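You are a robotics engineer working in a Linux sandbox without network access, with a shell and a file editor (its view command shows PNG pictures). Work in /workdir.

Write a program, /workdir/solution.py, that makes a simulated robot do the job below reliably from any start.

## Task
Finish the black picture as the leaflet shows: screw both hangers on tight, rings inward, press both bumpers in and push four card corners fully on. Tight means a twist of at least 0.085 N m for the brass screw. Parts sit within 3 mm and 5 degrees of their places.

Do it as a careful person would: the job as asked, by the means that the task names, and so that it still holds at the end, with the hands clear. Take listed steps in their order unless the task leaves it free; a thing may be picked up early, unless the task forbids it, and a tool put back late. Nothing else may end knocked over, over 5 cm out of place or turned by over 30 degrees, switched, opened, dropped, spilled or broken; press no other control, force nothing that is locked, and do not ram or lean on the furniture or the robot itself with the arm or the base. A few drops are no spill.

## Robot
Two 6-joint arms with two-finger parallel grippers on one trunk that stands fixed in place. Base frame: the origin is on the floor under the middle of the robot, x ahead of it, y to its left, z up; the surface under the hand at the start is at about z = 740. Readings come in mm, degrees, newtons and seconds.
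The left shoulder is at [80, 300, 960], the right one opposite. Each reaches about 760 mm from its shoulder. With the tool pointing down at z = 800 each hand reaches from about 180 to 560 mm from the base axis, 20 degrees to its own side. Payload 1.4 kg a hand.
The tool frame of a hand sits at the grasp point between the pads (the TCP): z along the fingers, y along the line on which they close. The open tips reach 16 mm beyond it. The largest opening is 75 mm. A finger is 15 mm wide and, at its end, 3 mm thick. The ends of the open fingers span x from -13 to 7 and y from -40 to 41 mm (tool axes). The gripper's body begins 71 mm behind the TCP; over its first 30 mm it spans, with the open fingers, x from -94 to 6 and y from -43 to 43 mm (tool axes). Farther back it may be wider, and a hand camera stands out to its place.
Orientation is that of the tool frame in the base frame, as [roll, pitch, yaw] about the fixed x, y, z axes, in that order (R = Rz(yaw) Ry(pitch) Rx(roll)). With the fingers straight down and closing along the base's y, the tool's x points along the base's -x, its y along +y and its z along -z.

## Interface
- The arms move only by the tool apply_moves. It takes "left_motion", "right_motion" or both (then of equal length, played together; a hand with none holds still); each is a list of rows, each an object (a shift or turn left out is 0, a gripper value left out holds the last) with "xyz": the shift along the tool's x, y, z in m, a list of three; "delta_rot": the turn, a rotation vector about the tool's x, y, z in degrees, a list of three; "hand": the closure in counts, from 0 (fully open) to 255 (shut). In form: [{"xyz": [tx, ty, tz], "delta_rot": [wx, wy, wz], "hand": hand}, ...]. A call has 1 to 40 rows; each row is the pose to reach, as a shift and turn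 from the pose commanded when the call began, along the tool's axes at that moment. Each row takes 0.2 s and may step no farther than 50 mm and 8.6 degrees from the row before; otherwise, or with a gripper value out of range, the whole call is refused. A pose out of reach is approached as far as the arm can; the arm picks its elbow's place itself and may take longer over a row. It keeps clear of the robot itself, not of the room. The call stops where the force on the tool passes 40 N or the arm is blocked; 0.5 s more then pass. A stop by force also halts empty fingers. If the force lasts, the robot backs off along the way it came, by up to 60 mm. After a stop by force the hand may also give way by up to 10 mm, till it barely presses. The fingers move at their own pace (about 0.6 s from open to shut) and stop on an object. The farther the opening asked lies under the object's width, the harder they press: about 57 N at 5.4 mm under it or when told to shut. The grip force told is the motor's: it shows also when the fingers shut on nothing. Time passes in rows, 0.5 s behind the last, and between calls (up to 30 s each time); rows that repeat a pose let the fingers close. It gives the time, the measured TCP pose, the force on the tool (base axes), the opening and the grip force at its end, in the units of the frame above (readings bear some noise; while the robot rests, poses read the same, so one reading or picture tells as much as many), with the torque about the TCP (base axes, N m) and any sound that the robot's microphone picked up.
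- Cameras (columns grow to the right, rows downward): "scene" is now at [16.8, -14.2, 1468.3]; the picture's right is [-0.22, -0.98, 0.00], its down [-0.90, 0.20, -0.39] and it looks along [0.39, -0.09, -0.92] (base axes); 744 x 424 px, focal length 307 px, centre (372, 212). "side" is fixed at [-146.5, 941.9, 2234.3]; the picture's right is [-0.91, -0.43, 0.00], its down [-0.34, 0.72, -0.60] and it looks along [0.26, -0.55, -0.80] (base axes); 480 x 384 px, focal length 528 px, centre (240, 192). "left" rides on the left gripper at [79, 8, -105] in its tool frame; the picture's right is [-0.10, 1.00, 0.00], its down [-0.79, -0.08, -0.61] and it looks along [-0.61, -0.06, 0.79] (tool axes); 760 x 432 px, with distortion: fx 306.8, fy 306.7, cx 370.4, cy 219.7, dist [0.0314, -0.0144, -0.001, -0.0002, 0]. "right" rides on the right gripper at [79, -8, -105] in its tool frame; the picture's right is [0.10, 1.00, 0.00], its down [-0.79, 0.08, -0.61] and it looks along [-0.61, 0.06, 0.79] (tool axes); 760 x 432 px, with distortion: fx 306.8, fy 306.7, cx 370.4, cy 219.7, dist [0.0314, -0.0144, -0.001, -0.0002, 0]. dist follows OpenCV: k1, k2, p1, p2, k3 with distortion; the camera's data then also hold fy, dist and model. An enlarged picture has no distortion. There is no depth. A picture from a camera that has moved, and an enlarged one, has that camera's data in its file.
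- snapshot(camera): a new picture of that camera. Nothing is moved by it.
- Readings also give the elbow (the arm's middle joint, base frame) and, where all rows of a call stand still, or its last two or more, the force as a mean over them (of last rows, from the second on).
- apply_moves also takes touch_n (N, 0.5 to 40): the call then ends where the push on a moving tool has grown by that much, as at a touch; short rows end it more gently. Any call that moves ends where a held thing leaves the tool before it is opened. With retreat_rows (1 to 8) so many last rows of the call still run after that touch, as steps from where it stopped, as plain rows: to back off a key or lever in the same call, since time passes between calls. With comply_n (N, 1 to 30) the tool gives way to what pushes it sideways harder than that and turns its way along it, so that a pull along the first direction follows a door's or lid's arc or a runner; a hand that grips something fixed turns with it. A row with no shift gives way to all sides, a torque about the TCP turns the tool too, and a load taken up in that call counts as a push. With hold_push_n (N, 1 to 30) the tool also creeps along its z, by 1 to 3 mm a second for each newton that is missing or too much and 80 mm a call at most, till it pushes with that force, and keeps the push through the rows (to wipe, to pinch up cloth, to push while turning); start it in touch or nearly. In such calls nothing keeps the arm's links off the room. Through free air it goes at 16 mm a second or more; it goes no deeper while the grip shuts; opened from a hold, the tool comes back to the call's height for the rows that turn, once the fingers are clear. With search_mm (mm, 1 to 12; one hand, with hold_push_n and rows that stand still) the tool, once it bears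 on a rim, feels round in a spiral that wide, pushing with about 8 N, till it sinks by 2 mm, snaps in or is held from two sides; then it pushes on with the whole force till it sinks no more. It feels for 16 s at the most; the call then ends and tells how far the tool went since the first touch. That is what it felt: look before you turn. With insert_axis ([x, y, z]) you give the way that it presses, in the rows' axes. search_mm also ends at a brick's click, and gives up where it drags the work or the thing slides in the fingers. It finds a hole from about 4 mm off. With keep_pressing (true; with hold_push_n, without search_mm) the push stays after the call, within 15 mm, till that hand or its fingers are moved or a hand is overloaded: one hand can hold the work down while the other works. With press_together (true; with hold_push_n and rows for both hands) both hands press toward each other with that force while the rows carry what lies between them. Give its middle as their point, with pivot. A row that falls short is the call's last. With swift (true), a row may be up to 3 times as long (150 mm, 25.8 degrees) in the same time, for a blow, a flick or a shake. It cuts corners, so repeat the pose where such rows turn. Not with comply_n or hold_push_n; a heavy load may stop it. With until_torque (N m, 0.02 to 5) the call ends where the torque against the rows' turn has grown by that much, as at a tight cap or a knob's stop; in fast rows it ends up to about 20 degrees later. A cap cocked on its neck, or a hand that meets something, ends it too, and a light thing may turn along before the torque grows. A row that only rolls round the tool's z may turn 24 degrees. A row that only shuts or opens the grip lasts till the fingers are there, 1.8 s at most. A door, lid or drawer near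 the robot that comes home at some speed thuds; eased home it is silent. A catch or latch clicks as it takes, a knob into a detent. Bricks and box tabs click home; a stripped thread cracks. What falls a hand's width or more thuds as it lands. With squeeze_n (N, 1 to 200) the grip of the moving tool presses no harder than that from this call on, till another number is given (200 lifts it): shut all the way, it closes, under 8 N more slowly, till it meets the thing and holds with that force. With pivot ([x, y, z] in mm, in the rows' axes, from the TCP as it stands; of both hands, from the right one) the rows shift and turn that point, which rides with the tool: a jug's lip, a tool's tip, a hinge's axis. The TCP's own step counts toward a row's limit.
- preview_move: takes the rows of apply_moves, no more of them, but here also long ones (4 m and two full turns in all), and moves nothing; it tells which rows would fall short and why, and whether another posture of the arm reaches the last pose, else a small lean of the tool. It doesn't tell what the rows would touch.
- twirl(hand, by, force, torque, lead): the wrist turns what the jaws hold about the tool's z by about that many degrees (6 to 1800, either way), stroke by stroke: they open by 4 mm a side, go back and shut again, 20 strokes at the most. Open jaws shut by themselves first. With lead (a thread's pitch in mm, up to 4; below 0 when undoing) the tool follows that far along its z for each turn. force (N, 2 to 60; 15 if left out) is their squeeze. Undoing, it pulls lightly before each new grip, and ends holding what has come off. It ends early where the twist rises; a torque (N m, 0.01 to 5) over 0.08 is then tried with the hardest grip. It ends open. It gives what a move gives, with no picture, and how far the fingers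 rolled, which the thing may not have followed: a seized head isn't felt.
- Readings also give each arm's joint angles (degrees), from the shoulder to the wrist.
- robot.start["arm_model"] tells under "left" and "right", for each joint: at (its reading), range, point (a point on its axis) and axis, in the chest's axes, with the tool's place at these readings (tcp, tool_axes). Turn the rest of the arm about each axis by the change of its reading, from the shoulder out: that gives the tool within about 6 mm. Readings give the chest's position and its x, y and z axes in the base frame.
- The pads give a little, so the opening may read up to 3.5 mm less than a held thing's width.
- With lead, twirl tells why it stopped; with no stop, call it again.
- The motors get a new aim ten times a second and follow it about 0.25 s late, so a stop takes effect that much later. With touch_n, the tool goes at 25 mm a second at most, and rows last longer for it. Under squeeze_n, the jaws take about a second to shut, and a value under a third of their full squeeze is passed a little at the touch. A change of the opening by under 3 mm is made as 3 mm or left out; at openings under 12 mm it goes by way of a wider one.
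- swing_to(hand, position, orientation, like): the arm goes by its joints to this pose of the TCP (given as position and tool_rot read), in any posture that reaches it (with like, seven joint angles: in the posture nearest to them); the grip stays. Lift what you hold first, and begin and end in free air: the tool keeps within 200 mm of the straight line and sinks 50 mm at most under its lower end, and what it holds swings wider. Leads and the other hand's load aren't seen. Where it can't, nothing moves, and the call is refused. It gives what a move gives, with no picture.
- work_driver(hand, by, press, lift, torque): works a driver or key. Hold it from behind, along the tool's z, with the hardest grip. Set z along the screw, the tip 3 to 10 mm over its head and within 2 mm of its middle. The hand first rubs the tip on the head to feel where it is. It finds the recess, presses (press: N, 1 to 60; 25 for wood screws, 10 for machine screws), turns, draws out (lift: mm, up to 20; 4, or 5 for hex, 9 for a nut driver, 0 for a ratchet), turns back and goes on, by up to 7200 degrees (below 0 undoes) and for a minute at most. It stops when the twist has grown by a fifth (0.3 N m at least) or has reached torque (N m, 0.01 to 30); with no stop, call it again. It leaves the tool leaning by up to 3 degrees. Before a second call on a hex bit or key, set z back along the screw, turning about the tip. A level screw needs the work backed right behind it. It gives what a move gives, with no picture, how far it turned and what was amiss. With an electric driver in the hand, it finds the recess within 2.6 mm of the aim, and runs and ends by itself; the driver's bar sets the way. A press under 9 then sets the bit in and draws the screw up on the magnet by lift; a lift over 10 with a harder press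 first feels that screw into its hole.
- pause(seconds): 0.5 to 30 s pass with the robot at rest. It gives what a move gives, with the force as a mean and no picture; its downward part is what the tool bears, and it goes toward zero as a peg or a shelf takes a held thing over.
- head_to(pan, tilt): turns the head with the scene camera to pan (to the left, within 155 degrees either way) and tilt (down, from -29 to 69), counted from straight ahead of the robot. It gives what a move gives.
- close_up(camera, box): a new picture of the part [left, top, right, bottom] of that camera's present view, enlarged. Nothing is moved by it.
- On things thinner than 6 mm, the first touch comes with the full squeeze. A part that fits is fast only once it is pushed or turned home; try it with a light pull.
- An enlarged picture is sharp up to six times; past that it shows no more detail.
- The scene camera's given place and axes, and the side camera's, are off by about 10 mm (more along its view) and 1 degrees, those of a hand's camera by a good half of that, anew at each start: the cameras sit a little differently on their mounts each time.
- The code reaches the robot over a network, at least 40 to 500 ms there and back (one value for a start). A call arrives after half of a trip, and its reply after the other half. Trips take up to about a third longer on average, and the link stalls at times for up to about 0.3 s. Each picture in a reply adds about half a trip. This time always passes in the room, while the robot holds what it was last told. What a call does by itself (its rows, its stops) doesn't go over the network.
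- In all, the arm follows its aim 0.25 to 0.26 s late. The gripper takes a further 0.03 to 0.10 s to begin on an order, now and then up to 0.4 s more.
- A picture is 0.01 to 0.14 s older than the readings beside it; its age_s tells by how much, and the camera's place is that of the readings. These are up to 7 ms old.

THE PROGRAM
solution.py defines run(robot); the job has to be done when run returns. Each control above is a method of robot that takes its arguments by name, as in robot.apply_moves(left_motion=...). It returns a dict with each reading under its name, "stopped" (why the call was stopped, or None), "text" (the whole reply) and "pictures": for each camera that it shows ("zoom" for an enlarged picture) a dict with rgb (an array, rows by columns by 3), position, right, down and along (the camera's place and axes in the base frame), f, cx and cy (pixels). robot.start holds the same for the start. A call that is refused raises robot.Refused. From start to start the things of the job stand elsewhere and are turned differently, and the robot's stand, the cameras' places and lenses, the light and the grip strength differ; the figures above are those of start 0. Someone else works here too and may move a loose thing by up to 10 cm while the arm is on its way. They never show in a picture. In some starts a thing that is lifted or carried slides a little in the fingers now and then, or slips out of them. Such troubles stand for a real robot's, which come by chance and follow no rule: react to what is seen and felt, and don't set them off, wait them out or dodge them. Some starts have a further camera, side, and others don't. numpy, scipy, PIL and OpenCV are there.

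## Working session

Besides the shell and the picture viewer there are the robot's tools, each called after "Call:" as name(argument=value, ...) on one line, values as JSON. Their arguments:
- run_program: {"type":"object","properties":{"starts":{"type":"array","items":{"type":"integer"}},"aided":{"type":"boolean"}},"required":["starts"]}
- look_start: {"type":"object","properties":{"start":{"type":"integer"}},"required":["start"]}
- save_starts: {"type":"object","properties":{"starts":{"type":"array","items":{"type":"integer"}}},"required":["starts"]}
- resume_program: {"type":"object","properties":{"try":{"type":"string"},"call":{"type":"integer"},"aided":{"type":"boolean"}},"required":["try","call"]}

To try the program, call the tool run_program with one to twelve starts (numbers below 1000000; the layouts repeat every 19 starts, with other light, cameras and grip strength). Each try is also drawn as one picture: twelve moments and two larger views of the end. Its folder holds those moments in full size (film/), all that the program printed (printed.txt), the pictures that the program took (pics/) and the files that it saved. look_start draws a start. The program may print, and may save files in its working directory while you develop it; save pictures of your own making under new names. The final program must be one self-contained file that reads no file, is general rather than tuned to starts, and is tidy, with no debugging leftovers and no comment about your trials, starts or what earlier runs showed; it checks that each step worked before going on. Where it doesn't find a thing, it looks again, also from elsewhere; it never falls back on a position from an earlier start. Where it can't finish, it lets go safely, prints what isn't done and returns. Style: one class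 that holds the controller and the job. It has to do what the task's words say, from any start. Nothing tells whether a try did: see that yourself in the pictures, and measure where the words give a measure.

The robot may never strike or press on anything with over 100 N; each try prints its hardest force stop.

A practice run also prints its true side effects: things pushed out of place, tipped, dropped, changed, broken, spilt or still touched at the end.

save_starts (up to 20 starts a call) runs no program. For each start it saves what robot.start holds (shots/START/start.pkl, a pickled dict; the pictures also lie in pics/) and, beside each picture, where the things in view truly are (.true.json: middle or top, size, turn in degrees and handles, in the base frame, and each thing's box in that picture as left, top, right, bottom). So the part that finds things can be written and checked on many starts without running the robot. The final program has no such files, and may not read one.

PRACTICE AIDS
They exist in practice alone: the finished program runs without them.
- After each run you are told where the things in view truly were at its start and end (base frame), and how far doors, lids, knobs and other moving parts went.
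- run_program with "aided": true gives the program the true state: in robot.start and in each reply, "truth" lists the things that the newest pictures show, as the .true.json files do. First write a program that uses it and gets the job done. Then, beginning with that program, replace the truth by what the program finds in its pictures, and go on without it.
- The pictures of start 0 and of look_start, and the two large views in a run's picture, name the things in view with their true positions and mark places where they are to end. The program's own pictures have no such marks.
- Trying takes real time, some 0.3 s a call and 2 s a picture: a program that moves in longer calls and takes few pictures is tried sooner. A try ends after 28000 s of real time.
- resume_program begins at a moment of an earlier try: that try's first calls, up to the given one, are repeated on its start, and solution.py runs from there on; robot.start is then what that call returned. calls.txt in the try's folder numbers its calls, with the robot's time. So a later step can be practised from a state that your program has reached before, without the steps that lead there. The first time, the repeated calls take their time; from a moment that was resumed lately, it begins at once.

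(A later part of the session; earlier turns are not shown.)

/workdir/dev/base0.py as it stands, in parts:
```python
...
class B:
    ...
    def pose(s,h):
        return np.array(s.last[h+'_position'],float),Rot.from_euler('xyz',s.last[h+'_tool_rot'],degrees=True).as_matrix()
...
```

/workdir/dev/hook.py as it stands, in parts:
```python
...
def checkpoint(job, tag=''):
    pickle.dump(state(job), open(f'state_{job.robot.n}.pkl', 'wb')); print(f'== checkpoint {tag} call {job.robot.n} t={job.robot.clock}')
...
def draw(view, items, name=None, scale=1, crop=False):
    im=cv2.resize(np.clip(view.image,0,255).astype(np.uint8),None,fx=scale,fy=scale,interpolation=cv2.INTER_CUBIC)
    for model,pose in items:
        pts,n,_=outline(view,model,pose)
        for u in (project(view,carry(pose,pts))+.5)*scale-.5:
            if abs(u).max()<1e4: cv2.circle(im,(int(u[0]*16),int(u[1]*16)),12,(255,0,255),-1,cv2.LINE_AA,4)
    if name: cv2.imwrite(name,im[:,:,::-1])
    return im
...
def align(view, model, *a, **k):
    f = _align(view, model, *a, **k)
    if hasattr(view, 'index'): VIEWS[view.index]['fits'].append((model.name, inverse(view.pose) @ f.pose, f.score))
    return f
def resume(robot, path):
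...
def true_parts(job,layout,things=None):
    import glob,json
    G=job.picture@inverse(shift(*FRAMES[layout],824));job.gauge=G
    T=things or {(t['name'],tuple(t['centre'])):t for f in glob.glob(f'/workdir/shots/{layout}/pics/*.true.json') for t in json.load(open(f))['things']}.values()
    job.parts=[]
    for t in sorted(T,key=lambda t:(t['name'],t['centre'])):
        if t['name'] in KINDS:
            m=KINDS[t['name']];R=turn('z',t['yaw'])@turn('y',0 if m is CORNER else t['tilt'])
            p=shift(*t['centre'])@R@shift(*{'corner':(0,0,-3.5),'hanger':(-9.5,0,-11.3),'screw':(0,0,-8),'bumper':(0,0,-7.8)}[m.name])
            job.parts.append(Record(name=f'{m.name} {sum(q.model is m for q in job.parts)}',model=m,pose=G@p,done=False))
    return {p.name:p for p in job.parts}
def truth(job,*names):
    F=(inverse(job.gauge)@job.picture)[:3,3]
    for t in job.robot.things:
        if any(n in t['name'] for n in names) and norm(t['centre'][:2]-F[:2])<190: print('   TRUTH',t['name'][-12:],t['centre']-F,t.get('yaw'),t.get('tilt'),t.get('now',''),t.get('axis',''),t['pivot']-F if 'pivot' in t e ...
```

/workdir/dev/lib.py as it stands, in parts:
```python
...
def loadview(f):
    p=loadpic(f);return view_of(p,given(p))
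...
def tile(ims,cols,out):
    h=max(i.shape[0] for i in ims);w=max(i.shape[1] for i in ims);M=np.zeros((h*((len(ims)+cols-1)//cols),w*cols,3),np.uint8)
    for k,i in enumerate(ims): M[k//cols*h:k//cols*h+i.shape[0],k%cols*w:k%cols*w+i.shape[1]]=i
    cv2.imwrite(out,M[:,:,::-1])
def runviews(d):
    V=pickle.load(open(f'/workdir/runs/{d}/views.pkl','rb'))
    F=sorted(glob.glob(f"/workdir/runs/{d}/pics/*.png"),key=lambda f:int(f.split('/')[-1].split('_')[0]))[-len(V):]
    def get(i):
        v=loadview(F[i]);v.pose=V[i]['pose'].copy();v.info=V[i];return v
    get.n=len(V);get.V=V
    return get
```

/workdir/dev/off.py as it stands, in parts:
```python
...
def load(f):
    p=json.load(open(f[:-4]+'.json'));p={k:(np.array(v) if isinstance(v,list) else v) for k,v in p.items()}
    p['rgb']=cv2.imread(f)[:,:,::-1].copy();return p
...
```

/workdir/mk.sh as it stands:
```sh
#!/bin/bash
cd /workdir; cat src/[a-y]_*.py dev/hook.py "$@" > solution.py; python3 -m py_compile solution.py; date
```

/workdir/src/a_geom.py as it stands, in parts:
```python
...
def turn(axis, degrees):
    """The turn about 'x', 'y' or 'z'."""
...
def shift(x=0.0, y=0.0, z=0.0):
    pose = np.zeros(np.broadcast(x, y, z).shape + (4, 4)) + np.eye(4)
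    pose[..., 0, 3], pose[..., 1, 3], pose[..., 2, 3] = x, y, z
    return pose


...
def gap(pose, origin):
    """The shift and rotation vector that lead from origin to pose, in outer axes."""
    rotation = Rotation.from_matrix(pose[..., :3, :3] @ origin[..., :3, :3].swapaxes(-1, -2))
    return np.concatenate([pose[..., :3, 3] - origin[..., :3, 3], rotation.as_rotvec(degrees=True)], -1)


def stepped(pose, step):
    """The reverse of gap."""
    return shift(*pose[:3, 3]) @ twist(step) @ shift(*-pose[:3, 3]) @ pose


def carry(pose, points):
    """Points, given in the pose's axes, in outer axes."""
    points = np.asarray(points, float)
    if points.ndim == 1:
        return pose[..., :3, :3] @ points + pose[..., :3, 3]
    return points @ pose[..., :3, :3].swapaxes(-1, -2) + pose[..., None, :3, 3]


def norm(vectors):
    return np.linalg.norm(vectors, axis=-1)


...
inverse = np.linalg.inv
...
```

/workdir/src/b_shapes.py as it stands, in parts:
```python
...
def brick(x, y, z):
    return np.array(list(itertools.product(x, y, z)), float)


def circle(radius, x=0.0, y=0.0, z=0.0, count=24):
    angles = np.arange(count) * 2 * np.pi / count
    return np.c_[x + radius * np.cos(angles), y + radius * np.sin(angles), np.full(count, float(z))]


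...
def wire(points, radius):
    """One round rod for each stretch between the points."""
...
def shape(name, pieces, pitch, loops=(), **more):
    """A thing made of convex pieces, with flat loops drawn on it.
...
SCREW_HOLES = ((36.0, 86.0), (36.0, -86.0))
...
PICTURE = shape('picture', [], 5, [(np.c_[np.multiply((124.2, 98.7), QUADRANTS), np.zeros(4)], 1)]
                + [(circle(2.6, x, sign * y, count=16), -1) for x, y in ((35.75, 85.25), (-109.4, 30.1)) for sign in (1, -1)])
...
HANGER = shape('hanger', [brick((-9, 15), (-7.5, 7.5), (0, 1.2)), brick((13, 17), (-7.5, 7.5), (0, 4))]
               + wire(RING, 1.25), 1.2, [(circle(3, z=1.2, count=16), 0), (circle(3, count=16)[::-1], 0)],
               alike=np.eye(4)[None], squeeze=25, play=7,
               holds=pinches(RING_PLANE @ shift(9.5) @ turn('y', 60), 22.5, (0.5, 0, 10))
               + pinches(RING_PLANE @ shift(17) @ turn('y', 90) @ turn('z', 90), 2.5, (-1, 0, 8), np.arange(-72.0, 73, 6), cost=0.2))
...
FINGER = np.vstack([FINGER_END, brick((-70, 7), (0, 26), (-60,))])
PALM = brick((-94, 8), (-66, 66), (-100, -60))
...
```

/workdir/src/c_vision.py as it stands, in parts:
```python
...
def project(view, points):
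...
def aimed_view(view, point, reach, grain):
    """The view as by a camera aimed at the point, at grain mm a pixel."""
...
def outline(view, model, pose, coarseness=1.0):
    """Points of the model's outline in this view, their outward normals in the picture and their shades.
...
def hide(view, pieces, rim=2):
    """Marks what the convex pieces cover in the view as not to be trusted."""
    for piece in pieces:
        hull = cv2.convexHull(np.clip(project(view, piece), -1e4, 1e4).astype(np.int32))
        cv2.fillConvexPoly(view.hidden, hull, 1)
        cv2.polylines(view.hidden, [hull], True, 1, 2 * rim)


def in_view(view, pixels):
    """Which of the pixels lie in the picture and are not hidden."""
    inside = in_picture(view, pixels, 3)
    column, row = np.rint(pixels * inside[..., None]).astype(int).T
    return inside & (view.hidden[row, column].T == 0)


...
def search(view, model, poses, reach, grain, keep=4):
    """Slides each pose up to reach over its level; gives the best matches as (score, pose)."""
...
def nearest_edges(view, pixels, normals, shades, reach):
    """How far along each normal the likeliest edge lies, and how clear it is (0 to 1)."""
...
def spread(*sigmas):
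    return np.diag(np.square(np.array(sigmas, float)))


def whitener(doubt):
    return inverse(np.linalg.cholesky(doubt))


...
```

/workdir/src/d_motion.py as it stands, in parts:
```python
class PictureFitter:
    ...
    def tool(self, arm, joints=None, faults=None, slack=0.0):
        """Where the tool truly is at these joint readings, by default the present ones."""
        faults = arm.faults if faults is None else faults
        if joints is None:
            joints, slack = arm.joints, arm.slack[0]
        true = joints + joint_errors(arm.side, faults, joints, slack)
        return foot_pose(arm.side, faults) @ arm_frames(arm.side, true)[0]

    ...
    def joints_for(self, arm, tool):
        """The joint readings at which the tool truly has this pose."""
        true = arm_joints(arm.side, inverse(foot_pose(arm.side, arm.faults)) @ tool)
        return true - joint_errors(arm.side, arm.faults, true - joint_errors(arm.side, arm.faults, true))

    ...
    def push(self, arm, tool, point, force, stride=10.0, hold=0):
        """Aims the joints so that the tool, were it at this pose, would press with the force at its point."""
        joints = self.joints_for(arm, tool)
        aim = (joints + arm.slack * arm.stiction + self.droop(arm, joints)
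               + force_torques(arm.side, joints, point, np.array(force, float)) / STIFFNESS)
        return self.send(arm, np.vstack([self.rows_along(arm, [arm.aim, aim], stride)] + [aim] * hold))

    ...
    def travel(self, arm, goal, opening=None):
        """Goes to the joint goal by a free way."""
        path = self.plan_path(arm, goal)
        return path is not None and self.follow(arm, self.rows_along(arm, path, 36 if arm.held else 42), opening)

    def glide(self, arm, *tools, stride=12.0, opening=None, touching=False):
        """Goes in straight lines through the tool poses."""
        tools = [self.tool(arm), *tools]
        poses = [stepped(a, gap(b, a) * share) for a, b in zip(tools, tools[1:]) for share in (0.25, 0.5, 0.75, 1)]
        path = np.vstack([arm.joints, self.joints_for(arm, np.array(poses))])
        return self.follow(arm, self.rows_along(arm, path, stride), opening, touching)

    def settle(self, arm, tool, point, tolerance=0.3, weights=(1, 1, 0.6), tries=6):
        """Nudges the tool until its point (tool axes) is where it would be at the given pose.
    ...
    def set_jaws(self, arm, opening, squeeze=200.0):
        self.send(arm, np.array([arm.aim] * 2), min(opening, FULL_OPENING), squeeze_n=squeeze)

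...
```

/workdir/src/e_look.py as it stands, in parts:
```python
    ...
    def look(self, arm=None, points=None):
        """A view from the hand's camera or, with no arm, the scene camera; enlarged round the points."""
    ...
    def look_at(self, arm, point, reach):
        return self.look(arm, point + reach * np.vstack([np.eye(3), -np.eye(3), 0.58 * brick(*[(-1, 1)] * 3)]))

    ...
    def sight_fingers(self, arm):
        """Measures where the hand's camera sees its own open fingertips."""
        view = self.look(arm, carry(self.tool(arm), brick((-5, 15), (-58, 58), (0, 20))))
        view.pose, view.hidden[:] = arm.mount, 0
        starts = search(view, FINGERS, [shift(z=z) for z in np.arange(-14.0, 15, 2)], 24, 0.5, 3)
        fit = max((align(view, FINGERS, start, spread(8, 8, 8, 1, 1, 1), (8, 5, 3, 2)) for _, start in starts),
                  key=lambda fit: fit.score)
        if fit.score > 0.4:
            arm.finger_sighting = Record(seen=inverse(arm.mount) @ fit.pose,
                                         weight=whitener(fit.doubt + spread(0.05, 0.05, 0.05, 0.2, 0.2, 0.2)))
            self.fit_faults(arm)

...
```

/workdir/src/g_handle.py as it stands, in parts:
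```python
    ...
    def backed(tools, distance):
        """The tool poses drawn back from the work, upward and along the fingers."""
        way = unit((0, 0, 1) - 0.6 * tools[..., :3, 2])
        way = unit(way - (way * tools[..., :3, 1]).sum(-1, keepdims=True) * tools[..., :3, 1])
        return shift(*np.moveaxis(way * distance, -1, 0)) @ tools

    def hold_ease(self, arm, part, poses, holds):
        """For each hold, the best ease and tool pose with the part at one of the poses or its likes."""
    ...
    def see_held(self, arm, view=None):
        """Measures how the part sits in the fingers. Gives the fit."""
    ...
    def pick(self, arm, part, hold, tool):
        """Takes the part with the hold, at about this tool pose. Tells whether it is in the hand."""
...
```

Call:
run_program(starts=[0,1], aided=true)

```text
start 0: the program ran to its end; ended at 57 s after 33 calls; force stops 0; side effects: none; picture: runs/013_start0/film.png
truly, at the start (base frame, mm): corner protector middle [275.0, 308.0, 754.0], turned 175.0 degrees; corner protector middle [267.0, 208.0, 754.0], turned 175.0 degrees; corner protector middle [382.0, 199.0, 754.0], turned 175.0 degrees; corner protector middle [391.0, 298.0, 754.0], turned 175.0 degrees; strap hanger middle [227.0, -336.0, 762.0], turned 23.0 degrees; strap hanger middle [274.0, -434.0, 762.0], turned 14.0 degrees; brass screw middle [311.0, -306.0, 759.0], turned 37.0 degrees; wall bumper middle [441.0, -325.0, 759.0], turned -62.0 degrees; brass screw middle [408.0, -333.0, 759.0], turned 83.0 degrees; wall bumper middle [249.0, -518.0, 748.0], turned -101.0 degrees; electric cross screwdriver middle [430.0, -410.0, 910.0], turned -90.0 degrees; way bar (green end pushed in: it drives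 in; red: o middle [425.0, -410.0, 859.0], slid to 5.0 (shut -5.0, open 5.0); black picture frame middle [350.0, -66.0, 813.0], turned -90.0 degrees; corner board middle [329.0, 253.0, 745.0], turned -95.0 degrees; electric cross screwdriver shaft middle [430.0, -411.0, 806.0], turned to -0.0 degrees (shut 0.0, open 360.0); picture cradle middle [350.0, -66.0, 777.0], turned -90.0 degrees
truly, at the end (base frame, mm): corner protector middle [275.0, 308.0, 754.0], turned 175.0 degrees; corner protector middle [267.0, 208.0, 754.0], turned 175.0 degrees; corner protector middle [382.0, 199.0, 754.0], turned 175.0 degrees; corner protector middle [391.0, 298.0, 754.0], turned 175.0 degrees; strap hanger middle [227.0, -336.0, 762.0], turned 23.0 degrees; strap hanger middle [274.0, -434.0, 762.0], turned 14.0 degrees; brass screw middle [311.0, -306.0, 759.0], turned 37.0 degrees; wall bumper middle [441.0, -325.0, 759.0], turned -62.0 degrees; brass screw middle [408.0, -333.0, 759.0], turned 83.0 degrees; wall bumper middle [249.0, -518.0, 748.0], turned -101.0 degrees; black picture frame middle [350.0, -66.0, 813.0], turned -90.0 degrees; picture cradle middle [350.0, -66.0, 777.0], turned -90.0 degrees; hanger board middle [345.0, -381.0, 748.0], turned -90.0 degrees; way bar (green end pushed in: it drives in; red: o middle [425.0, -410.0, 859.0], slid to 5.0 (shut -5.0, open 5.0); electric cross screwdriver middle [430.0, -410.0, 910.0], turned -90.0 degrees; tool block middle [430.0, -411.0, 786.0], turned -90.0 degrees
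truly, parts that move: way bar (green end pushed in: it drives in; red: o slides from -5 (shut) to 5 (open) mm: 5 at the start, 5 to 5 on the way, 5 at the end; electric cross screwdriver shaft turns from 0 (shut) to 360 (open) degrees: -0 at the start, -0 to -0 on the way, -0 at the end

start 1: the program ran to its end; ended at 60 s after 33 calls; force stops 0; side effects: none; picture: runs/013_start1/film.png
truly, at the start (base frame, mm): corner protector middle [418.0, 298.0, 754.0], turned 178.0 degrees; corner protector middle [415.0, 198.0, 754.0], turned 178.0 degrees; corner protector middle [531.0, 194.0, 754.0], turned 178.0 degrees; corner protector middle [534.0, 294.0, 754.0], turned 178.0 degrees; strap hanger middle [349.0, -331.0, 751.0], turned -7.0 degrees; strap hanger middle [432.0, -417.0, 762.0], turned -158.0 degrees; brass screw middle [555.0, -303.0, 759.0], turned 163.0 degrees; wall bumper middle [483.0, -404.0, 759.0], turned 84.0 degrees; brass screw middle [394.0, -350.0, 759.0], turned -105.0 degrees; corner board middle [475.0, 246.0, 745.0], turned -92.0 degrees; electric cross screwdriver middle [572.0, -413.0, 910.0], turned -96.0 degrees; way bar (green end pushed in: it drives in; red: o middle [567.0, -413.0, 859.0], slid to 5.0 (shut -5.0, open 5.0); hanger board middle [491.0, -375.0, 748.0], turned -96.0 degrees; electric cross screwdriver shaft middle [572.0, -414.0, 806.0], turned to -0.0 degrees (shut 0.0, open 360.0); tool block middle [572.0, -414.0, 786.0], turned -96.0 degrees
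truly, at the end (base frame, mm): corner protector middle [418.0, 298.0, 754.0], turned 178.0 degrees; corner protector middle [415.0, 198.0, 754.0], turned 178.0 degrees; corner protector middle [531.0, 194.0, 754.0], turned 178.0 degrees; corner protector middle [534.0, 294.0, 754.0], turned 178.0 degrees; strap hanger middle [349.0, -331.0, 751.0], turned -7.0 degrees; strap hanger middle [432.0, -417.0, 762.0], turned -158.0 degrees; brass screw middle [555.0, -303.0, 759.0], turned 163.0 degrees; wall bumper middle [483.0, -404.0, 759.0], turned 84.0 degrees; wall bumper middle [590.0, -248.0, 748.0], turned -48.0 degrees; black picture frame middle [500.0, -66.0, 813.0], turned -90.0 degrees; picture cradle middle [500.0, -66.0, 777.0], turned -90.0 degrees; electric cross screwdriver middle [572.0, -413.0, 910.0], turned -96.0 degrees; hanger leaflet middle [823.0, -40.0, 873.0], turned -111.0 degrees; way bar (green end pushed in: it drives in; red: o middle [567.0, -413.0, 859.0], slid to 5.0 (shut -5.0, open 5.0); hanger board middle [491.0, -375.0, 748.0], turned -96.0 degrees; tool block middle [572.0, -414.0, 786.0], turned -96.0 degrees
truly, parts that move: way bar (green end pushed in: it drives in; red: o slides from -5 (shut) to 5 (open) mm: 5 at the start, 5 to 5 on the way, 5 at the end; electric cross screwdriver shaft turns from 0 (shut) to 360 (open) degrees: -0 at the start, -0 to -0 on the way, -0 at the end
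```

```bash
cd /workdir && cat runs/013*/out.txt | sed 's/  */ /g'
```

```text
True
True 19 31.4
left faults [-0.9 0.7 -0.96 5.39 -0.07 -0.51 0.04 0.07 0.67 0.33 -0.07 17.46 -0.23 -6.84 -0.18 -1.06 -0.04 -1.47 0.81 0.44 0.22 -0.33 0.06] stiction [0.16 0.38 0.36 0.27 0.26 0.23]
 [-69.87 38.65 68.34 69.02 29.45 -90.33] [-0.78 0.21 -0.5 -0.05 -0.46 0.05]
 [-39.99 41.96 60.83 71.66 -22.92 -82.23] [-0.08 -0.61 0.47 0.1 -0.19 0.07]
 [-25.72 9.53 112.32 33.22 -35.31 -88.59] [-0.35 0.96 0.56 0.14 -0.06 -0.07]
 [-55.46 -3.69 117.35 34.58 5.49 -28.13] [ 0.44 -0.15 -0.09 0.13 -0.1 0. ]
 [-69.25 35.65 71.65 64.93 27.02 46.93] [ 0.34 -0.18 0.21 -0.2 0.19 -0.01]
 [-42.24 37.05 66.85 69.41 -18.95 83.51] [ 0.21 1.1 -0.75 -0.48 0.33 0.01]
 fingers [ 0.07 0.03 -0.09 0.25 1.07 0.15]
True 33 56.1
right faults [ -0.96 -1.13 0.75 -1. 1.53 2.3 0.04 0.02 0.57 0.35 -0.07 -11.24 -4.41 -1.4 -0.47 -0.34 -0.04 -3.65 0.92 -2.08 0.55 0.51 0.03] stiction [0.19 0.35 0.36 0.22 0.25 0.22]
 [ 18.7 34.08 77.34 81.74 26.71 -66.04] [-0.59 -0.73 -0.21 0.26 0.01 -0. ]
 [ 49.65 10.66 93.3 72.84 -9.52 -66.26] [ 2.14 -0.19 0.56 0.29 0.04 -0.04]
 [ 29.07 -19.49 130.29 45.65 11.12 -28.71] [-0.52 -0.16 0.03 0.03 0.15 0.11]
 [ 58.9 -9.69 139.74 21.91 -29.06 -11.22] [-0.59 0.29 -0.16 -0.03 0.06 0.09]
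 [ 45.76 12.78 100.88 58.99 -9.96 59.76] [-0.01 -0.15 -0.78 0.05 -0.23 -0.06]
 [ 14.28 9.36 117.35 44.84 33.96 65.41] [ 0.24 0.79 0.52 -0.01 -0.14 -0.09]
 fingers [ 0.03 -0.06 -0.06 -0.39 0.9 -0.07]
== checkpoint call 33 t=56.1
wall 68.36799144744873 cpu 4.690474059 views 17
True
True 19 30.7
left faults [ 1.59 -0.08 -0.16 0.8 -3.73 -3.49 0.03 0.06 0.61 0.44 -0.09 11.11 0.56 0.37 0.72 -0.18 0.06 4.3 5.16 3.16 0.61 -0.41 -0.02] stiction [0.19 0.42 0.4 0.22 0.24 0.27]
 [ -51.57 60.02 32.46 73.05 27.24 -110.73] [-0.98 -0.55 0.67 0.07 -0.2 0.17]
 [-24.36 46.41 46.95 70.02 -20.65 -94.27] [-0.6 0.18 0.16 0.03 -0.42 0.08]
 [-45.48 33.26 78.93 40.23 12.5 -17.98] [ 0.4 -0.36 -0.27 0.04 0.12 -0.01]
 [-50.83 56.67 34.47 74.79 22.46 66.52] [ 0.27 -0.02 -0.48 -0.09 0.02 0.02]
 [-61.21 24.19 96.24 30.36 33.11 89.96] [0.24 0.59 0.01 0.09 0.06 0.04]
 [-38.44 8.4 118.66 11.88 -4.1 37.35] [ 0.08 0.27 0.22 -0.03 0.1 -0.14]
 fingers [ 0.03 0.05 -0.07 0.35 0.92 0.12]
True 33 59.1
right faults [ 0.48 0.13 0.03 -0.4 0.86 -1.92 0.04 0.02 0.56 0.37 -0.05 12.21 -5.05 -3.54 -0.23 -1.21 0.02 1.22 0.25 -2.44 0.23 -0.14 -0.1 ] stiction [0.18 0.39 0.38 0.22 0.27 0.23]
 [ 43.2 39.72 67.86 61.78 -28.32 103.96] [-1.25 0.18 -0.61 -0.16 -0.44 0.14]
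 [ 15.3 37.15 71.93 60.81 24.72 107.39] [-0.79 0.48 0.71 0.01 -0.34 -0.09]
 [ 26.64 7.21 106.57 39.73 -1.86 38.3 ] [ 0.24 -1.13 -0.08 -0.2 0.07 -0.18]
 [ 29.64 41.37 59.31 71.51 -3.37 -23.21] [ 0.61 0.66 -0.28 -0.07 0.26 0.16]
 [ 49.4 14.66 104.27 41.58 -29.8 -58.82] [0.93 0.07 0.19 0.16 0.01 0.14]
 [ 12.6 39.29 70.67 63.34 28.62 -108.96] [-0.25 -0.57 0.13 0.05 -0.03 -0.03]
 fingers [ 0.09 0.01 -0.11 -0.03 1.1 0.12]
== checkpoint call 33 t=59.1
wall 69.7022602558136 cpu 4.725679567 views 17
```

```bash
cd /workdir && sed -i 's/spread(0.05, 0.05, 0.05, 0.2, 0.2, 0.2)/spread(0.05, 0.05, 0.05, 0.7, 1.5, 0.4)/' src/e_look.py && cat > dev/x.py <<'EOF'
def choose(job,arm,part,goal,holds=None):
    holds=holds or part.model.holds
    e0,t0=job.hold_ease(arm,part,part.pose,holds);e1,t1=job.hold_ease(arm,part,goal,holds)
    e=np.minimum(e0,e1)-[h.cost for h in holds]-.3*(1+t1[:,2,2]);k=e.argmax()
    print('hold',part.name,holds[k].width,holds[k].pitch,e0[k].round(2),e1[k].round(2),job.joints_for(arm,t0[k]),job.joints_for(arm,t1[k]))
    return holds[k],t0[k],t1[k]
def local_picture(job,arm,hole):
    v=job.look(arm);f=align(v,PICTURE,job.picture,spread(1.5,1.5,1.5,.4,.4,.4),(6,3,2))
    print('  snap',gap(f.pose@shift(*hole),job.picture@shift(*hole)),round(f.score,2),round(f.seen,2))
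    v=job.look_at(arm,carry(job.picture,(*hole,0)),16)
    if arm.held: hide(v,[carry(job.tool(arm)@arm.grip,p) for p in arm.held.model.pieces],6)
    g=align(v,PICTURE,f.pose,f.doubt+spread(.5,.5,.3,.1,.1,.1),(14,7,3,2))
    print('  zoom',gap(g.pose@shift(*hole),job.picture@shift(*hole)),round(g.score,2),round(g.seen,2))
    return g.pose
def nearest_tool(arm,goal,tool):
    m=arm.held.model
    tools=goal@(turn('z',np.arange(360.)) if len(m.alike)>2 else m.alike)@inverse(arm.grip)
    return tools[norm(gap(tools,tool)[:,3:]).argmin()]
def where(job,arm,T,pt,tag=''):
    print('  ',tag,'err',gap(job.tool(arm)@shift(*pt),T@shift(*pt)),'F',arm.force,'w',arm.opening,'#',job.robot.n)
EOF
cat > dev/e10.py <<'EOF'
def experiment(robot):
    job=resume(robot,'013_start0/state_33.pkl');arm=job.arms[0];P=true_parts(job,0)
    for a in job.arms: a.weight=0
    for name,hole,yaw,w in (('hanger 1',SCREW_HOLES[1],90,22.5),('hanger 0',SCREW_HOLES[0],-90,2.5)):
        part=P[name];G=shift(*hole)@turn('z',yaw)
        hold,t0,t1=choose(job,arm,part,job.picture@G,[h for h in HANGER.holds if h.width==w])
        if not job.pick(arm,part,hold,t0): print('pick failed');break
        t1=nearest_tool(arm,job.picture@G,t1)
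        print(job.travel(arm,job.joints_for(arm,shift(z=30)@t1)))
        L=local_picture(job,arm,hole);T=nearest_tool(arm,L@G,t1);pt=arm.grip[:3,3]
        job.glide(arm,shift(z=3)@T);n=robot.n;print('settle',job.settle(arm,shift(z=2)@T,pt,.4,(1,1,.3),12),robot.n-n)
        print(gap(job.see_held(arm).pose,hold.grip));truth(job,'hanger')
        job.glide(arm,T,touching=True);where(job,arm,T,pt)
        job.push(arm,T,pt,(0,0,-2));where(job,arm,T,pt)
        print(gap(job.see_held(arm).pose,hold.grip));truth(job,'hanger')
        job.push(arm,T,pt,(0,0,0));where(job,arm,T,pt)
        job.set_jaws(arm,hold.width+10);arm.held=None;part.pose=L@G;where(job,arm,T,pt)
        job.glide(arm,job.backed(T,30));job.look_at(arm,part.pose[:3,3],25);truth(job,'hanger')
    checkpoint(job)
EOF
./mk.sh dev/x.py dev/e10.py
```

```text
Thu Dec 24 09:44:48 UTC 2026
```

Call:
resume_program(try="013_start0", call=33, aided=true)

```text
start 0: the program ran to its end; ended at 111 s after 46 calls; force stops 0; side effects: hang strap0 is still touched; picture: runs/014_start0/film.png
truly, at the start (base frame, mm): corner protector middle [275.0, 308.0, 754.0], turned 175.0 degrees; corner protector middle [267.0, 208.0, 754.0], turned 175.0 degrees; corner protector middle [382.0, 199.0, 754.0], turned 175.0 degrees; corner protector middle [391.0, 298.0, 754.0], turned 175.0 degrees; strap hanger middle [227.0, -336.0, 762.0], turned 23.0 degrees; strap hanger middle [274.0, -434.0, 762.0], turned 14.0 degrees; brass screw middle [311.0, -306.0, 759.0], turned 37.0 degrees; wall bumper middle [441.0, -325.0, 759.0], turned -62.0 degrees; brass screw middle [408.0, -333.0, 759.0], turned 83.0 degrees; wall bumper middle [249.0, -518.0, 748.0], turned -101.0 degrees; electric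 cross screwdriver middle [430.0, -410.0, 910.0], turned -90.0 degrees; way bar (green end pushed in: it drives in; red: o middle [425.0, -410.0, 859.0], slid to 5.0 (shut -5.0, open 5.0); black picture frame middle [350.0, -66.0, 813.0], turned -90.0 degrees; corner board middle [329.0, 253.0, 745.0], turned -95.0 degrees; electric cross screwdriver shaft middle [430.0, -411.0, 806.0], turned to -0.0 degrees (shut 0.0, open 360.0); picture cradle middle [350.0, -66.0, 777.0], turned -90.0 degrees
truly, at the end (base frame, mm): corner protector middle [275.0, 308.0, 754.0], turned 175.0 degrees; corner protector middle [267.0, 208.0, 754.0], turned 175.0 degrees; corner protector middle [382.0, 199.0, 754.0], turned 175.0 degrees; corner protector middle [391.0, 298.0, 754.0], turned 175.0 degrees; strap hanger middle [243.0, -330.0, 786.0], turned 20.0 degrees; strap hanger middle [386.0, -149.0, 835.0], turned 90.0 degrees; brass screw middle [311.0, -306.0, 759.0], turned 37.0 degrees; wall bumper middle [441.0, -325.0, 759.0], turned -62.0 degrees; hanger board middle [345.0, -381.0, 748.0], turned -90.0 degrees; tool block middle [430.0, -411.0, 786.0], turned -90.0 degrees; way bar (green end pushed in: it drives in; red: o middle [424.0, -410.0, 859.0], slid to 5.0 (shut -5.0, open 5.0); electric cross screwdriver middle [429.0, -410.0, 910.0], turned -90.0 degrees; black picture frame middle [350.0, -66.0, 813.0], turned -90.0 degrees; picture cradle middle [350.0, -66.0, 777.0], turned -90.0 degrees; corner board middle [329.0, 253.0, 745.0], turned -95.0 degrees
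truly, parts that move: way bar (green end pushed in: it drives in; red: o slides from -5 (shut) to 5 (open) mm: 5 at the start, 5 to 5 on the way, 5 at the end; electric cross screwdriver shaft turns from 0 (shut) to 360 (open) degrees: -0 at the start, -0 to 0.1 on the way, 0.1 at the end
```

```bash
cd /workdir && cat runs/014*/out.txt | sed 's/  */ /g'; python3 show.py '014*' 3 .7 0:18
```

```text
hold hanger 1 22.5 -36.0 0.74 1.17 [-42.62 11.47 153.83 -5.62 28.14 48.77] [ 17.4 20.97 114.32 33.45 33.27 66.69]
 refit [ 6.65 -0.11 -0.83 -0.42 0.45 -0.87] 0.58 1.0
 refit [0.95 0.34 0.05 0.2 0.03 0.77] 0.59 1.0
 settled 1.68 6
 width 21.9 22.4 [ 0.79 0. 0.45 0.28 -0.67 0.44]
 held [ 0.81 0.67 0.41 1.23 -0.94 0.03] 0.5 0.89 21.9
True
 snap [ 0.16 0.07 1.03 -0.13 -0.1 -0.03] 0.85 0.93
 zoom [ 0.33 0.11 1.05 -0.13 -0.1 -0.02] 0.61 0.12
settle 0.30912219116219236 10
[ 0.84 1.04 0.19 0.69 -0.62 0.78]
 TRUTH strap hanger [ 36. -83. 16.] 89.0 1 
 err [ 1. 1.21 1.83 0.15 -0.38 0.1 ] F [-1.2 0.1 -0.3] w 21.9 # 64
 err [-1.42 -1.16 -3.1 -0.17 0.63 0.06] F [1.4 0.4 0.4] w 21.9 # 65
[-0.05 1. -0.02 0.26 1.86 0.58]
 TRUTH strap hanger [ 35. -83. 12.] 90.0 1 
 err [-0.72 -0.15 -2.22 -0.08 0.54 0.01] F [-0.4 -0.6 -0.3] w 21.9 # 67
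 err [ 0.12 -0.04 -2.03 0.01 0.37 -0. ] F [ 1.1 -0.2 0.3] w 32.9 # 68
 TRUTH strap hanger [ 36. -83. 11.] 90.0 0 
hold hanger 0 2.5 6.0 1.1 1.26 [ 14.62 28.84 133.15 48.49 -11.36 95.55] [ 29.05 42.44 83.52 44.94 28.23 -32.13]
 refit [-0.24 -1.11 -0.05 -0.04 0.12 -0.75] 0.44 1.0
 refit [ 0.23 0.04 0.06 0.04 0.15 -3.69] 0.41 0.97
 settled 0.33 1
 width 3.4 24.1 [-0.57 0. 0.62 0.7 0.42 -0.2 ]
 held [-1.2 0.05 0.22 1.16 4.86 -0.43] 0.27 0.59 3.4
pick failed
== checkpoint call 79 t=110.2
wall 82.70847821235657 cpu 2.342586509 views 11
```

View /tmp/m.png

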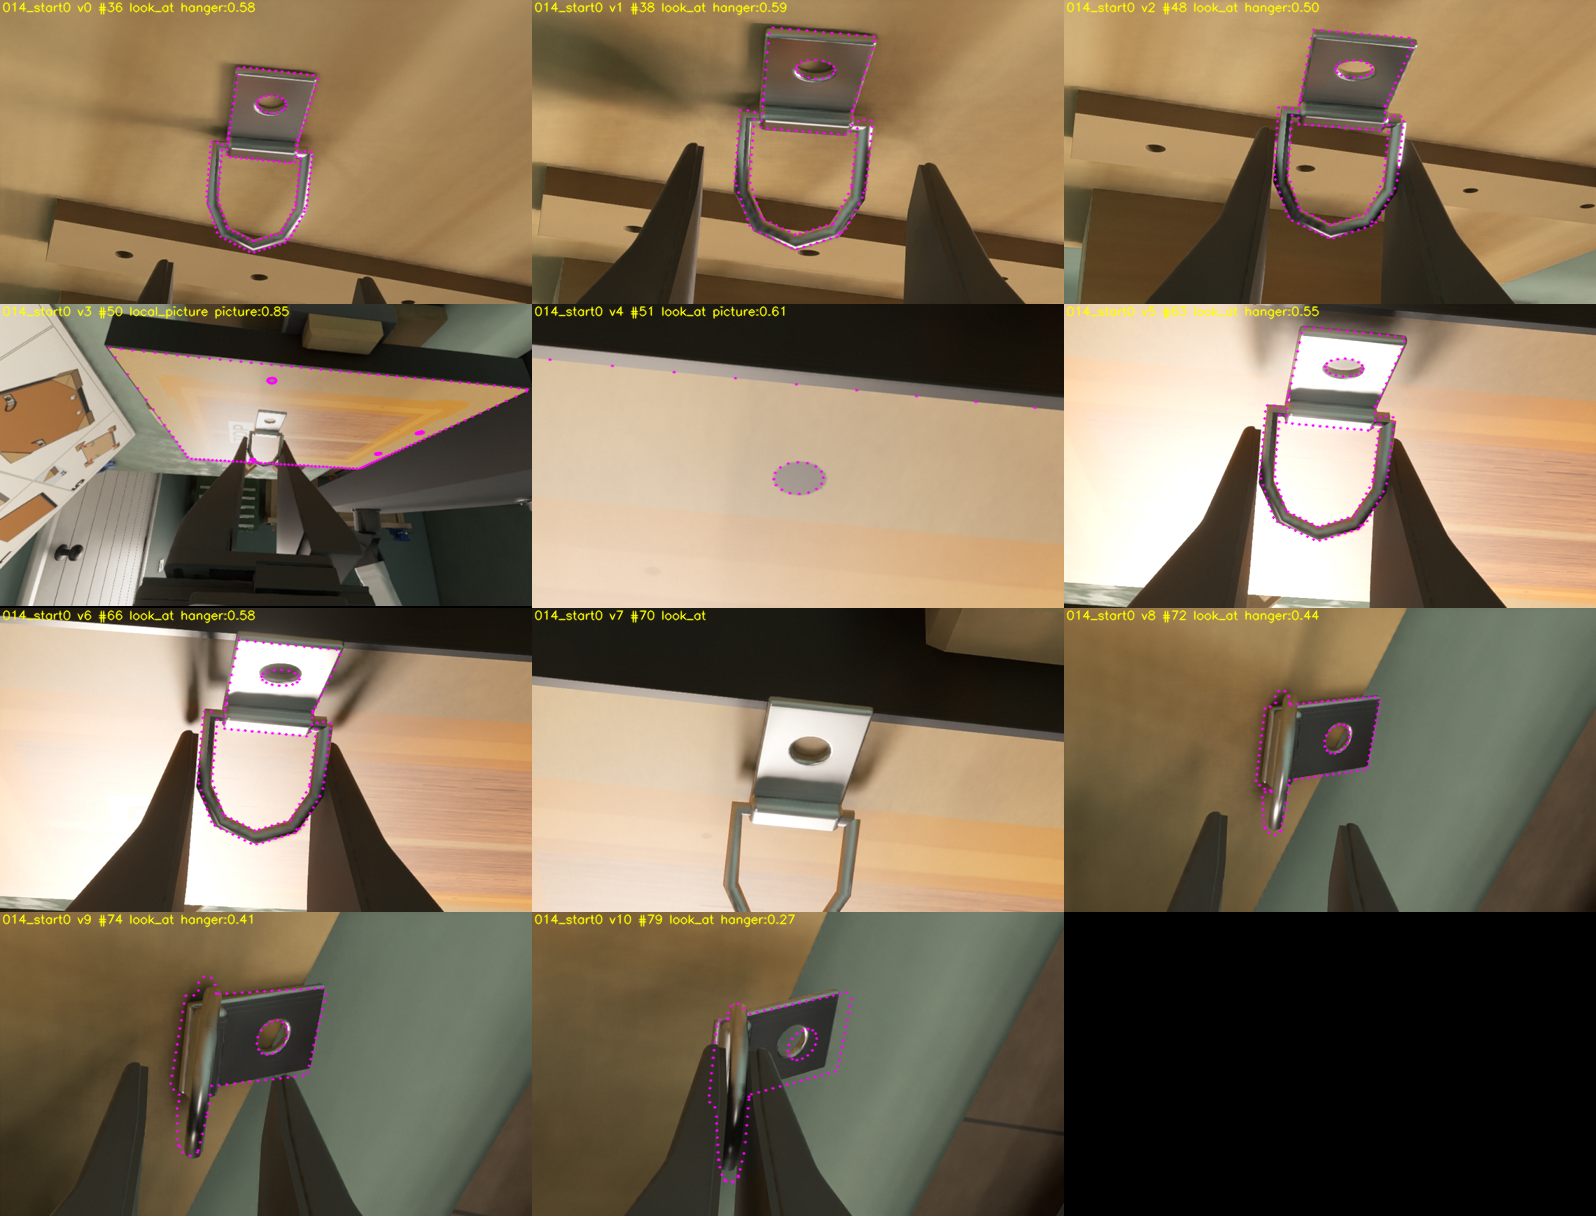

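```bash
cd /workdir && sed -i "s/'hanger':(-9.5,0,-11.3)/'hanger':(-3,0,-11.3)/" dev/hook.py && cat >> dev/lib.py <<'EOF'
from scipy.spatial import cKDTree
def handview(G,i,name=None):
    v=G(i);T=v.info['tool']
    if T is not None: hide(v,[carry(T,p) for p in [(FINGER+(0,v.info['opening']/2,0))*(1,s,1) for s in (1,-1)]+[PALM]],3)
    fits=[f for f in v.info['fits'] if name in (None,f[0])]
    if fits: v.fit=v.pose@max(fits,key=lambda f:f[2])[1]
    return v
def fit_shape(make,x0,sig,views,doubt,reaches=(10,7,5,3,3),out='/tmp/m.png',cols=3,crop=170):
    names=list(x0);x=np.array([x0[k] for k in names],float);xp=x.copy();sig=np.array([sig.get(k,1.) for k in names]);poses=[v.fit for v in views];n=len(x)
    for reach in reaches:
        M=make(**dict(zip(names,x)));A=[];b=[];sc=[]
        for j,v in enumerate(views):
            f=align(v,M,poses[j],doubt,(reach*1.5,reach,reach/2+1));poses[j]=f.pose;sc.append(f.score)
            pts,nr,sh=outline(v,M,f.pose,.5);px=project(v,carry(f.pose,pts));k=in_view(v,px)
            o,c=nearest_edges(v,px[k],nr[k],sh[k],reach);px,nr=px[k],nr[k]
            def D(M,P):
                p,m,_=outline(v,M,P,.1);p=project(v,carry(P,p));i=cKDTree(np.c_[p,m*10]).query(np.c_[px,nr*10])[1]
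                return ((p[i]-px)*m[i]).sum(1)
            d0=D(M,f.pose);J=np.zeros((len(px),n+6*len(views)))
            for i in range(n): J[:,i]=np.clip((D(make(**dict(zip(names,x+.05*np.eye(n)[i]))),f.pose)-d0)/.05,-30,30)
            for i in range(6): J[:,n+6*j+i]=np.clip((D(M,stepped(f.pose,.05*np.eye(6)[i]))-d0)/.05,-30,30)
            w=np.sqrt(c)/(1+(o/(reach*.4))**2)/3;A.append(J*w[:,None]);b.append(o*w)
            J=np.zeros((6,n+6*len(views)));J[:,n+6*j:n+6*j+6]=whitener(doubt);A.append(J);b.append(-whitener(doubt)@gap(f.pose,v.fit))
        J=np.zeros((n,n+6*len(views)));J[:,:n]=np.diag(1/sig);A.append(J);b.append((xp-x)/sig)
        s=np.linalg.lstsq(np.vstack(A),np.concatenate(b),rcond=None)[0];x=x+s[:n];poses=[stepped(p,s[n+6*j:n+6*j+6]) for j,p in enumerate(poses)]
    print(np.array(sc),{k:round(float(a),2) for k,a in zip(names,x)});print(np.array([gap(p,v.fit) for p,v in zip(poses,views)]))
    M=make(**dict(zip(names,x)));ims=[]
    for v,p in zip(views,poses):
        a=aimed_view(v,carry(p,M.middle),M.radius*1.1,M.radius*1.1/crop/1.4);ims.append(draw(a,[(M,p)]))
    tile(ims,cols,out)
EOF
cat > dev/t12.py <<'EOF'
exec(open('/workdir/dev/lib.py').read())
G=runviews('014_start0');views=[handview(G,i,'hanger') for i in (0,1,2,5,8,9,10)]
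C=pickle.load(open('dev/cams5.pkl','rb'));print(type(C),list(C)[:4] if isinstance(C,dict) else len(C))
def make(x0,t,b0,b1,bh,bw,rx,rz,ang,w,s,mx,my,top,r,hole):
    RP=shift(rx,0,rz)@turn('y',-ang);R=carry(RP,[[0,-w,0],[s,-w,0],[mx,-my,0],[top,0,0],[mx,my,0],[s,w,0],[0,w,0],[0,-w,0]])
    return shape('hanger',[brick((x0,14),(-7.5,7.5),(0,t)),np.vstack([brick((b0,b1),(-bw,bw),(.8,bh-.8)),brick((b0+.8,b1-.8),(-bw,bw),(0,bh))])]+wire(R,r),1.2,[(circle(hole,z=t,count=16),0)])
x0=dict(x0=-9,t=1.2,b0=12,b1=16,bh=4,bw=7.5,rx=14,rz=2,ang=60,w=9.7,s=12,mx=19,my=7,top=22,r=1.1,hole=3)
M=make(**x0)
for k,f in ((1,'008'),(2,'013')):
    v=loadview(f'runs/005_start0/pics/{f}_zoom.png');v.pose=(list(C.values()) if isinstance(C,dict) else C)[k]
    if isinstance(v.pose,tuple): v.pose=v.pose[-1]
    v.fit=search(v,M,[shift(224,-337,751)@turn('z',23)],12,.4)[0][1];views.append(v)
fit_shape(make,x0,dict(ang=3),views,spread(1,1,.7,1,1,3))
EOF
python3 dev/t12.py
```

```text
<class 'dict'> [3, 8, 13, 19]Traceback (most recent call last):
  File "/workdir/dev/t12.py", line 12, in <module>
    v.fit=search(v,M,[shift(224,-337,751)@turn('z',23)],12,.4)[0][1];views.append(v)
          ~~~~~~^^^^^^^^^^^^^^^^^^^^^^^^^^^^^^^^^^^^^^^^^^^^^^
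  File "<string>", line 127, in search
  File "<string>", line 50, in aimed_view
IndexError: index 3 is out of bounds for axis 1 with size 3
```

View /tmp/m.png

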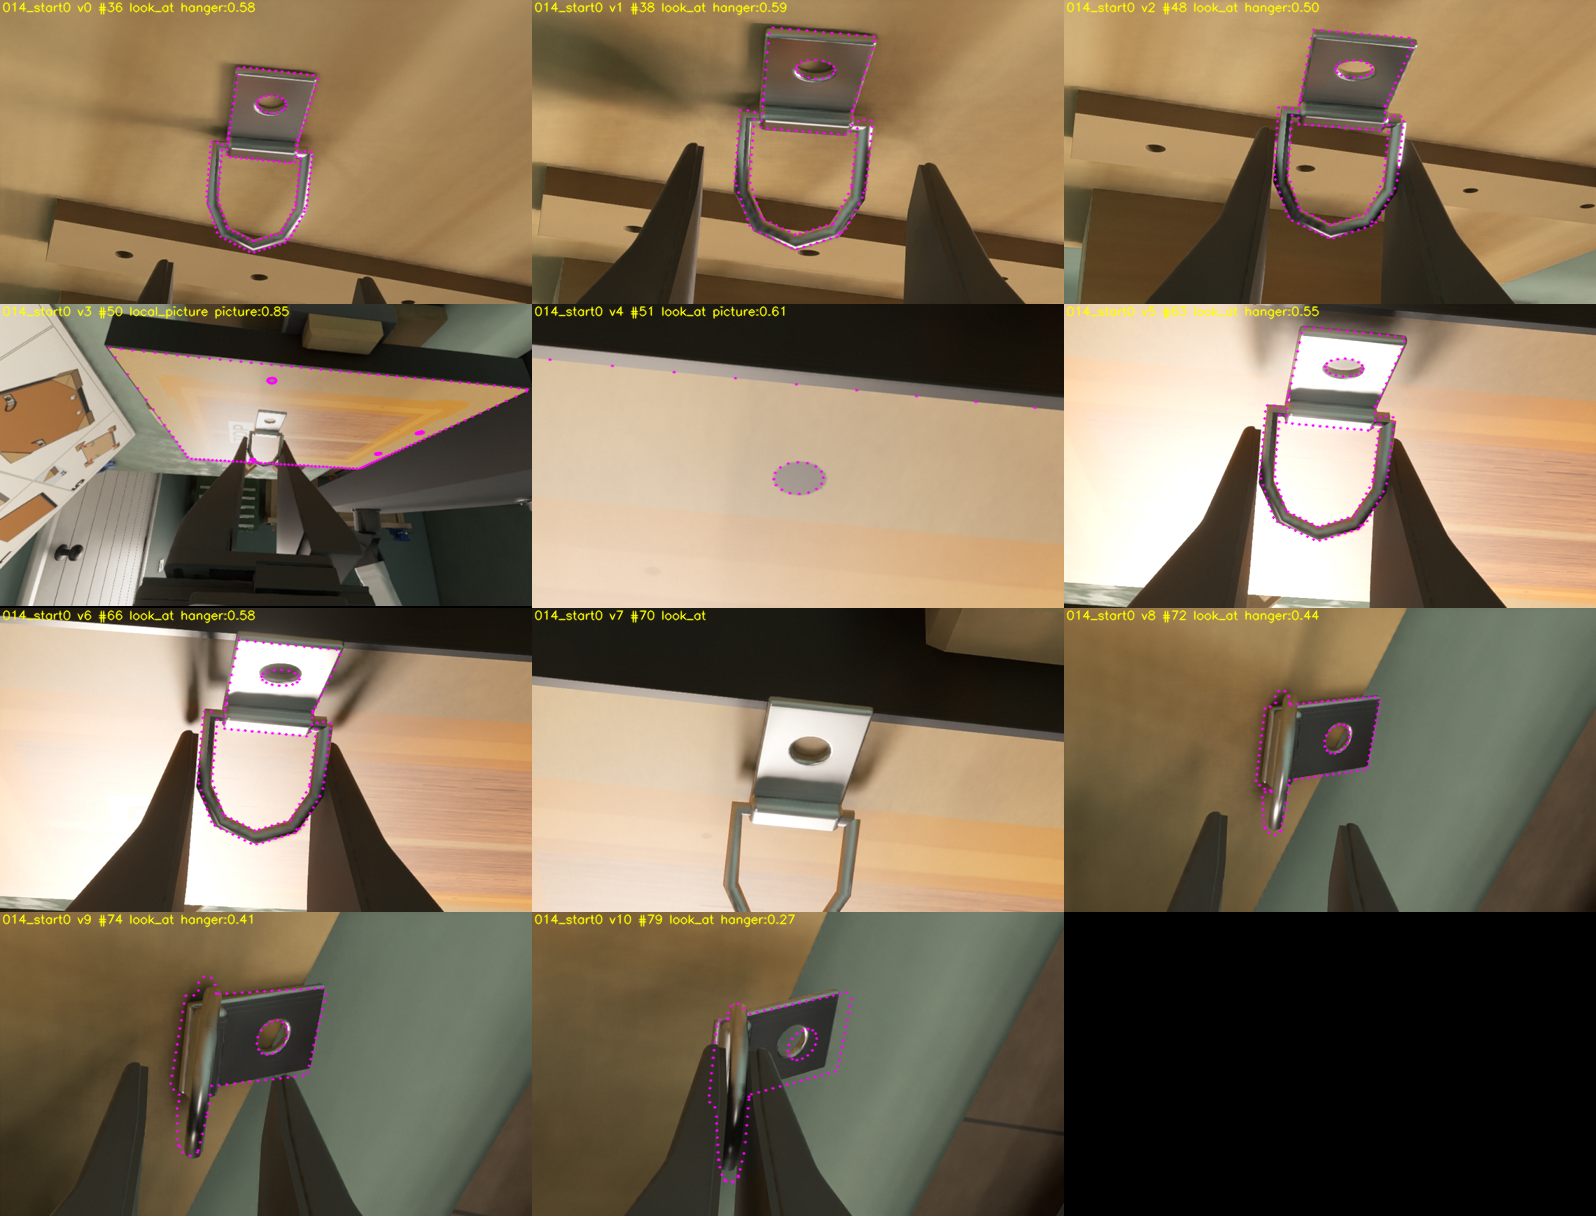

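```bash
cd /workdir && sed -i 's/v.pose=v.pose\[-1\]/v.pose=pose_of(*v.pose)/; s/;print(type(C).*$//' dev/t12.py && python3 dev/t12.py
```

```text
[0.66 0.62 0.62 0.66 0.56 0.53 0.33 0.68 0.61] {'x0': -8.97, 't': 1.28, 'b0': 11.77, 'b1': 15.7, 'bh': 3.24, 'bw': 7.63, 'rx': 13.62, 'rz': 2.15, 'ang': 58.41, 'w': 9.8, 's': 12.7, 'mx': 18.96, 'my': 6.79, 'top': 21.71, 'r': 1.1, 'hole': 3.14}
[[ 0.13 -0.06 -0.05 -0.61 -0.28 -0.57]
 [-0.65 -0.36  0.58 -0.18 -1.03 -0.44]
 [-0.55  0.13  0.42  0.44 -0.75 -1.02]
 [ 0.29 -0.97  0.64  0.53 -0.12 -0.1 ]
 [-0.48  0.05 -0.38  0.15 -0.88  0.62]
 [-0.01  0.11 -0.19 -0.01  0.49  3.48]
 [ 0.88  0.58 -0.29 -0.05  0.16  1.33]
 [-0.    0.01 -0.36  0.22 -0.46  0.45]
 [-0.23 -0.18 -0.38  0.41  1.   -0.1 ]]
```

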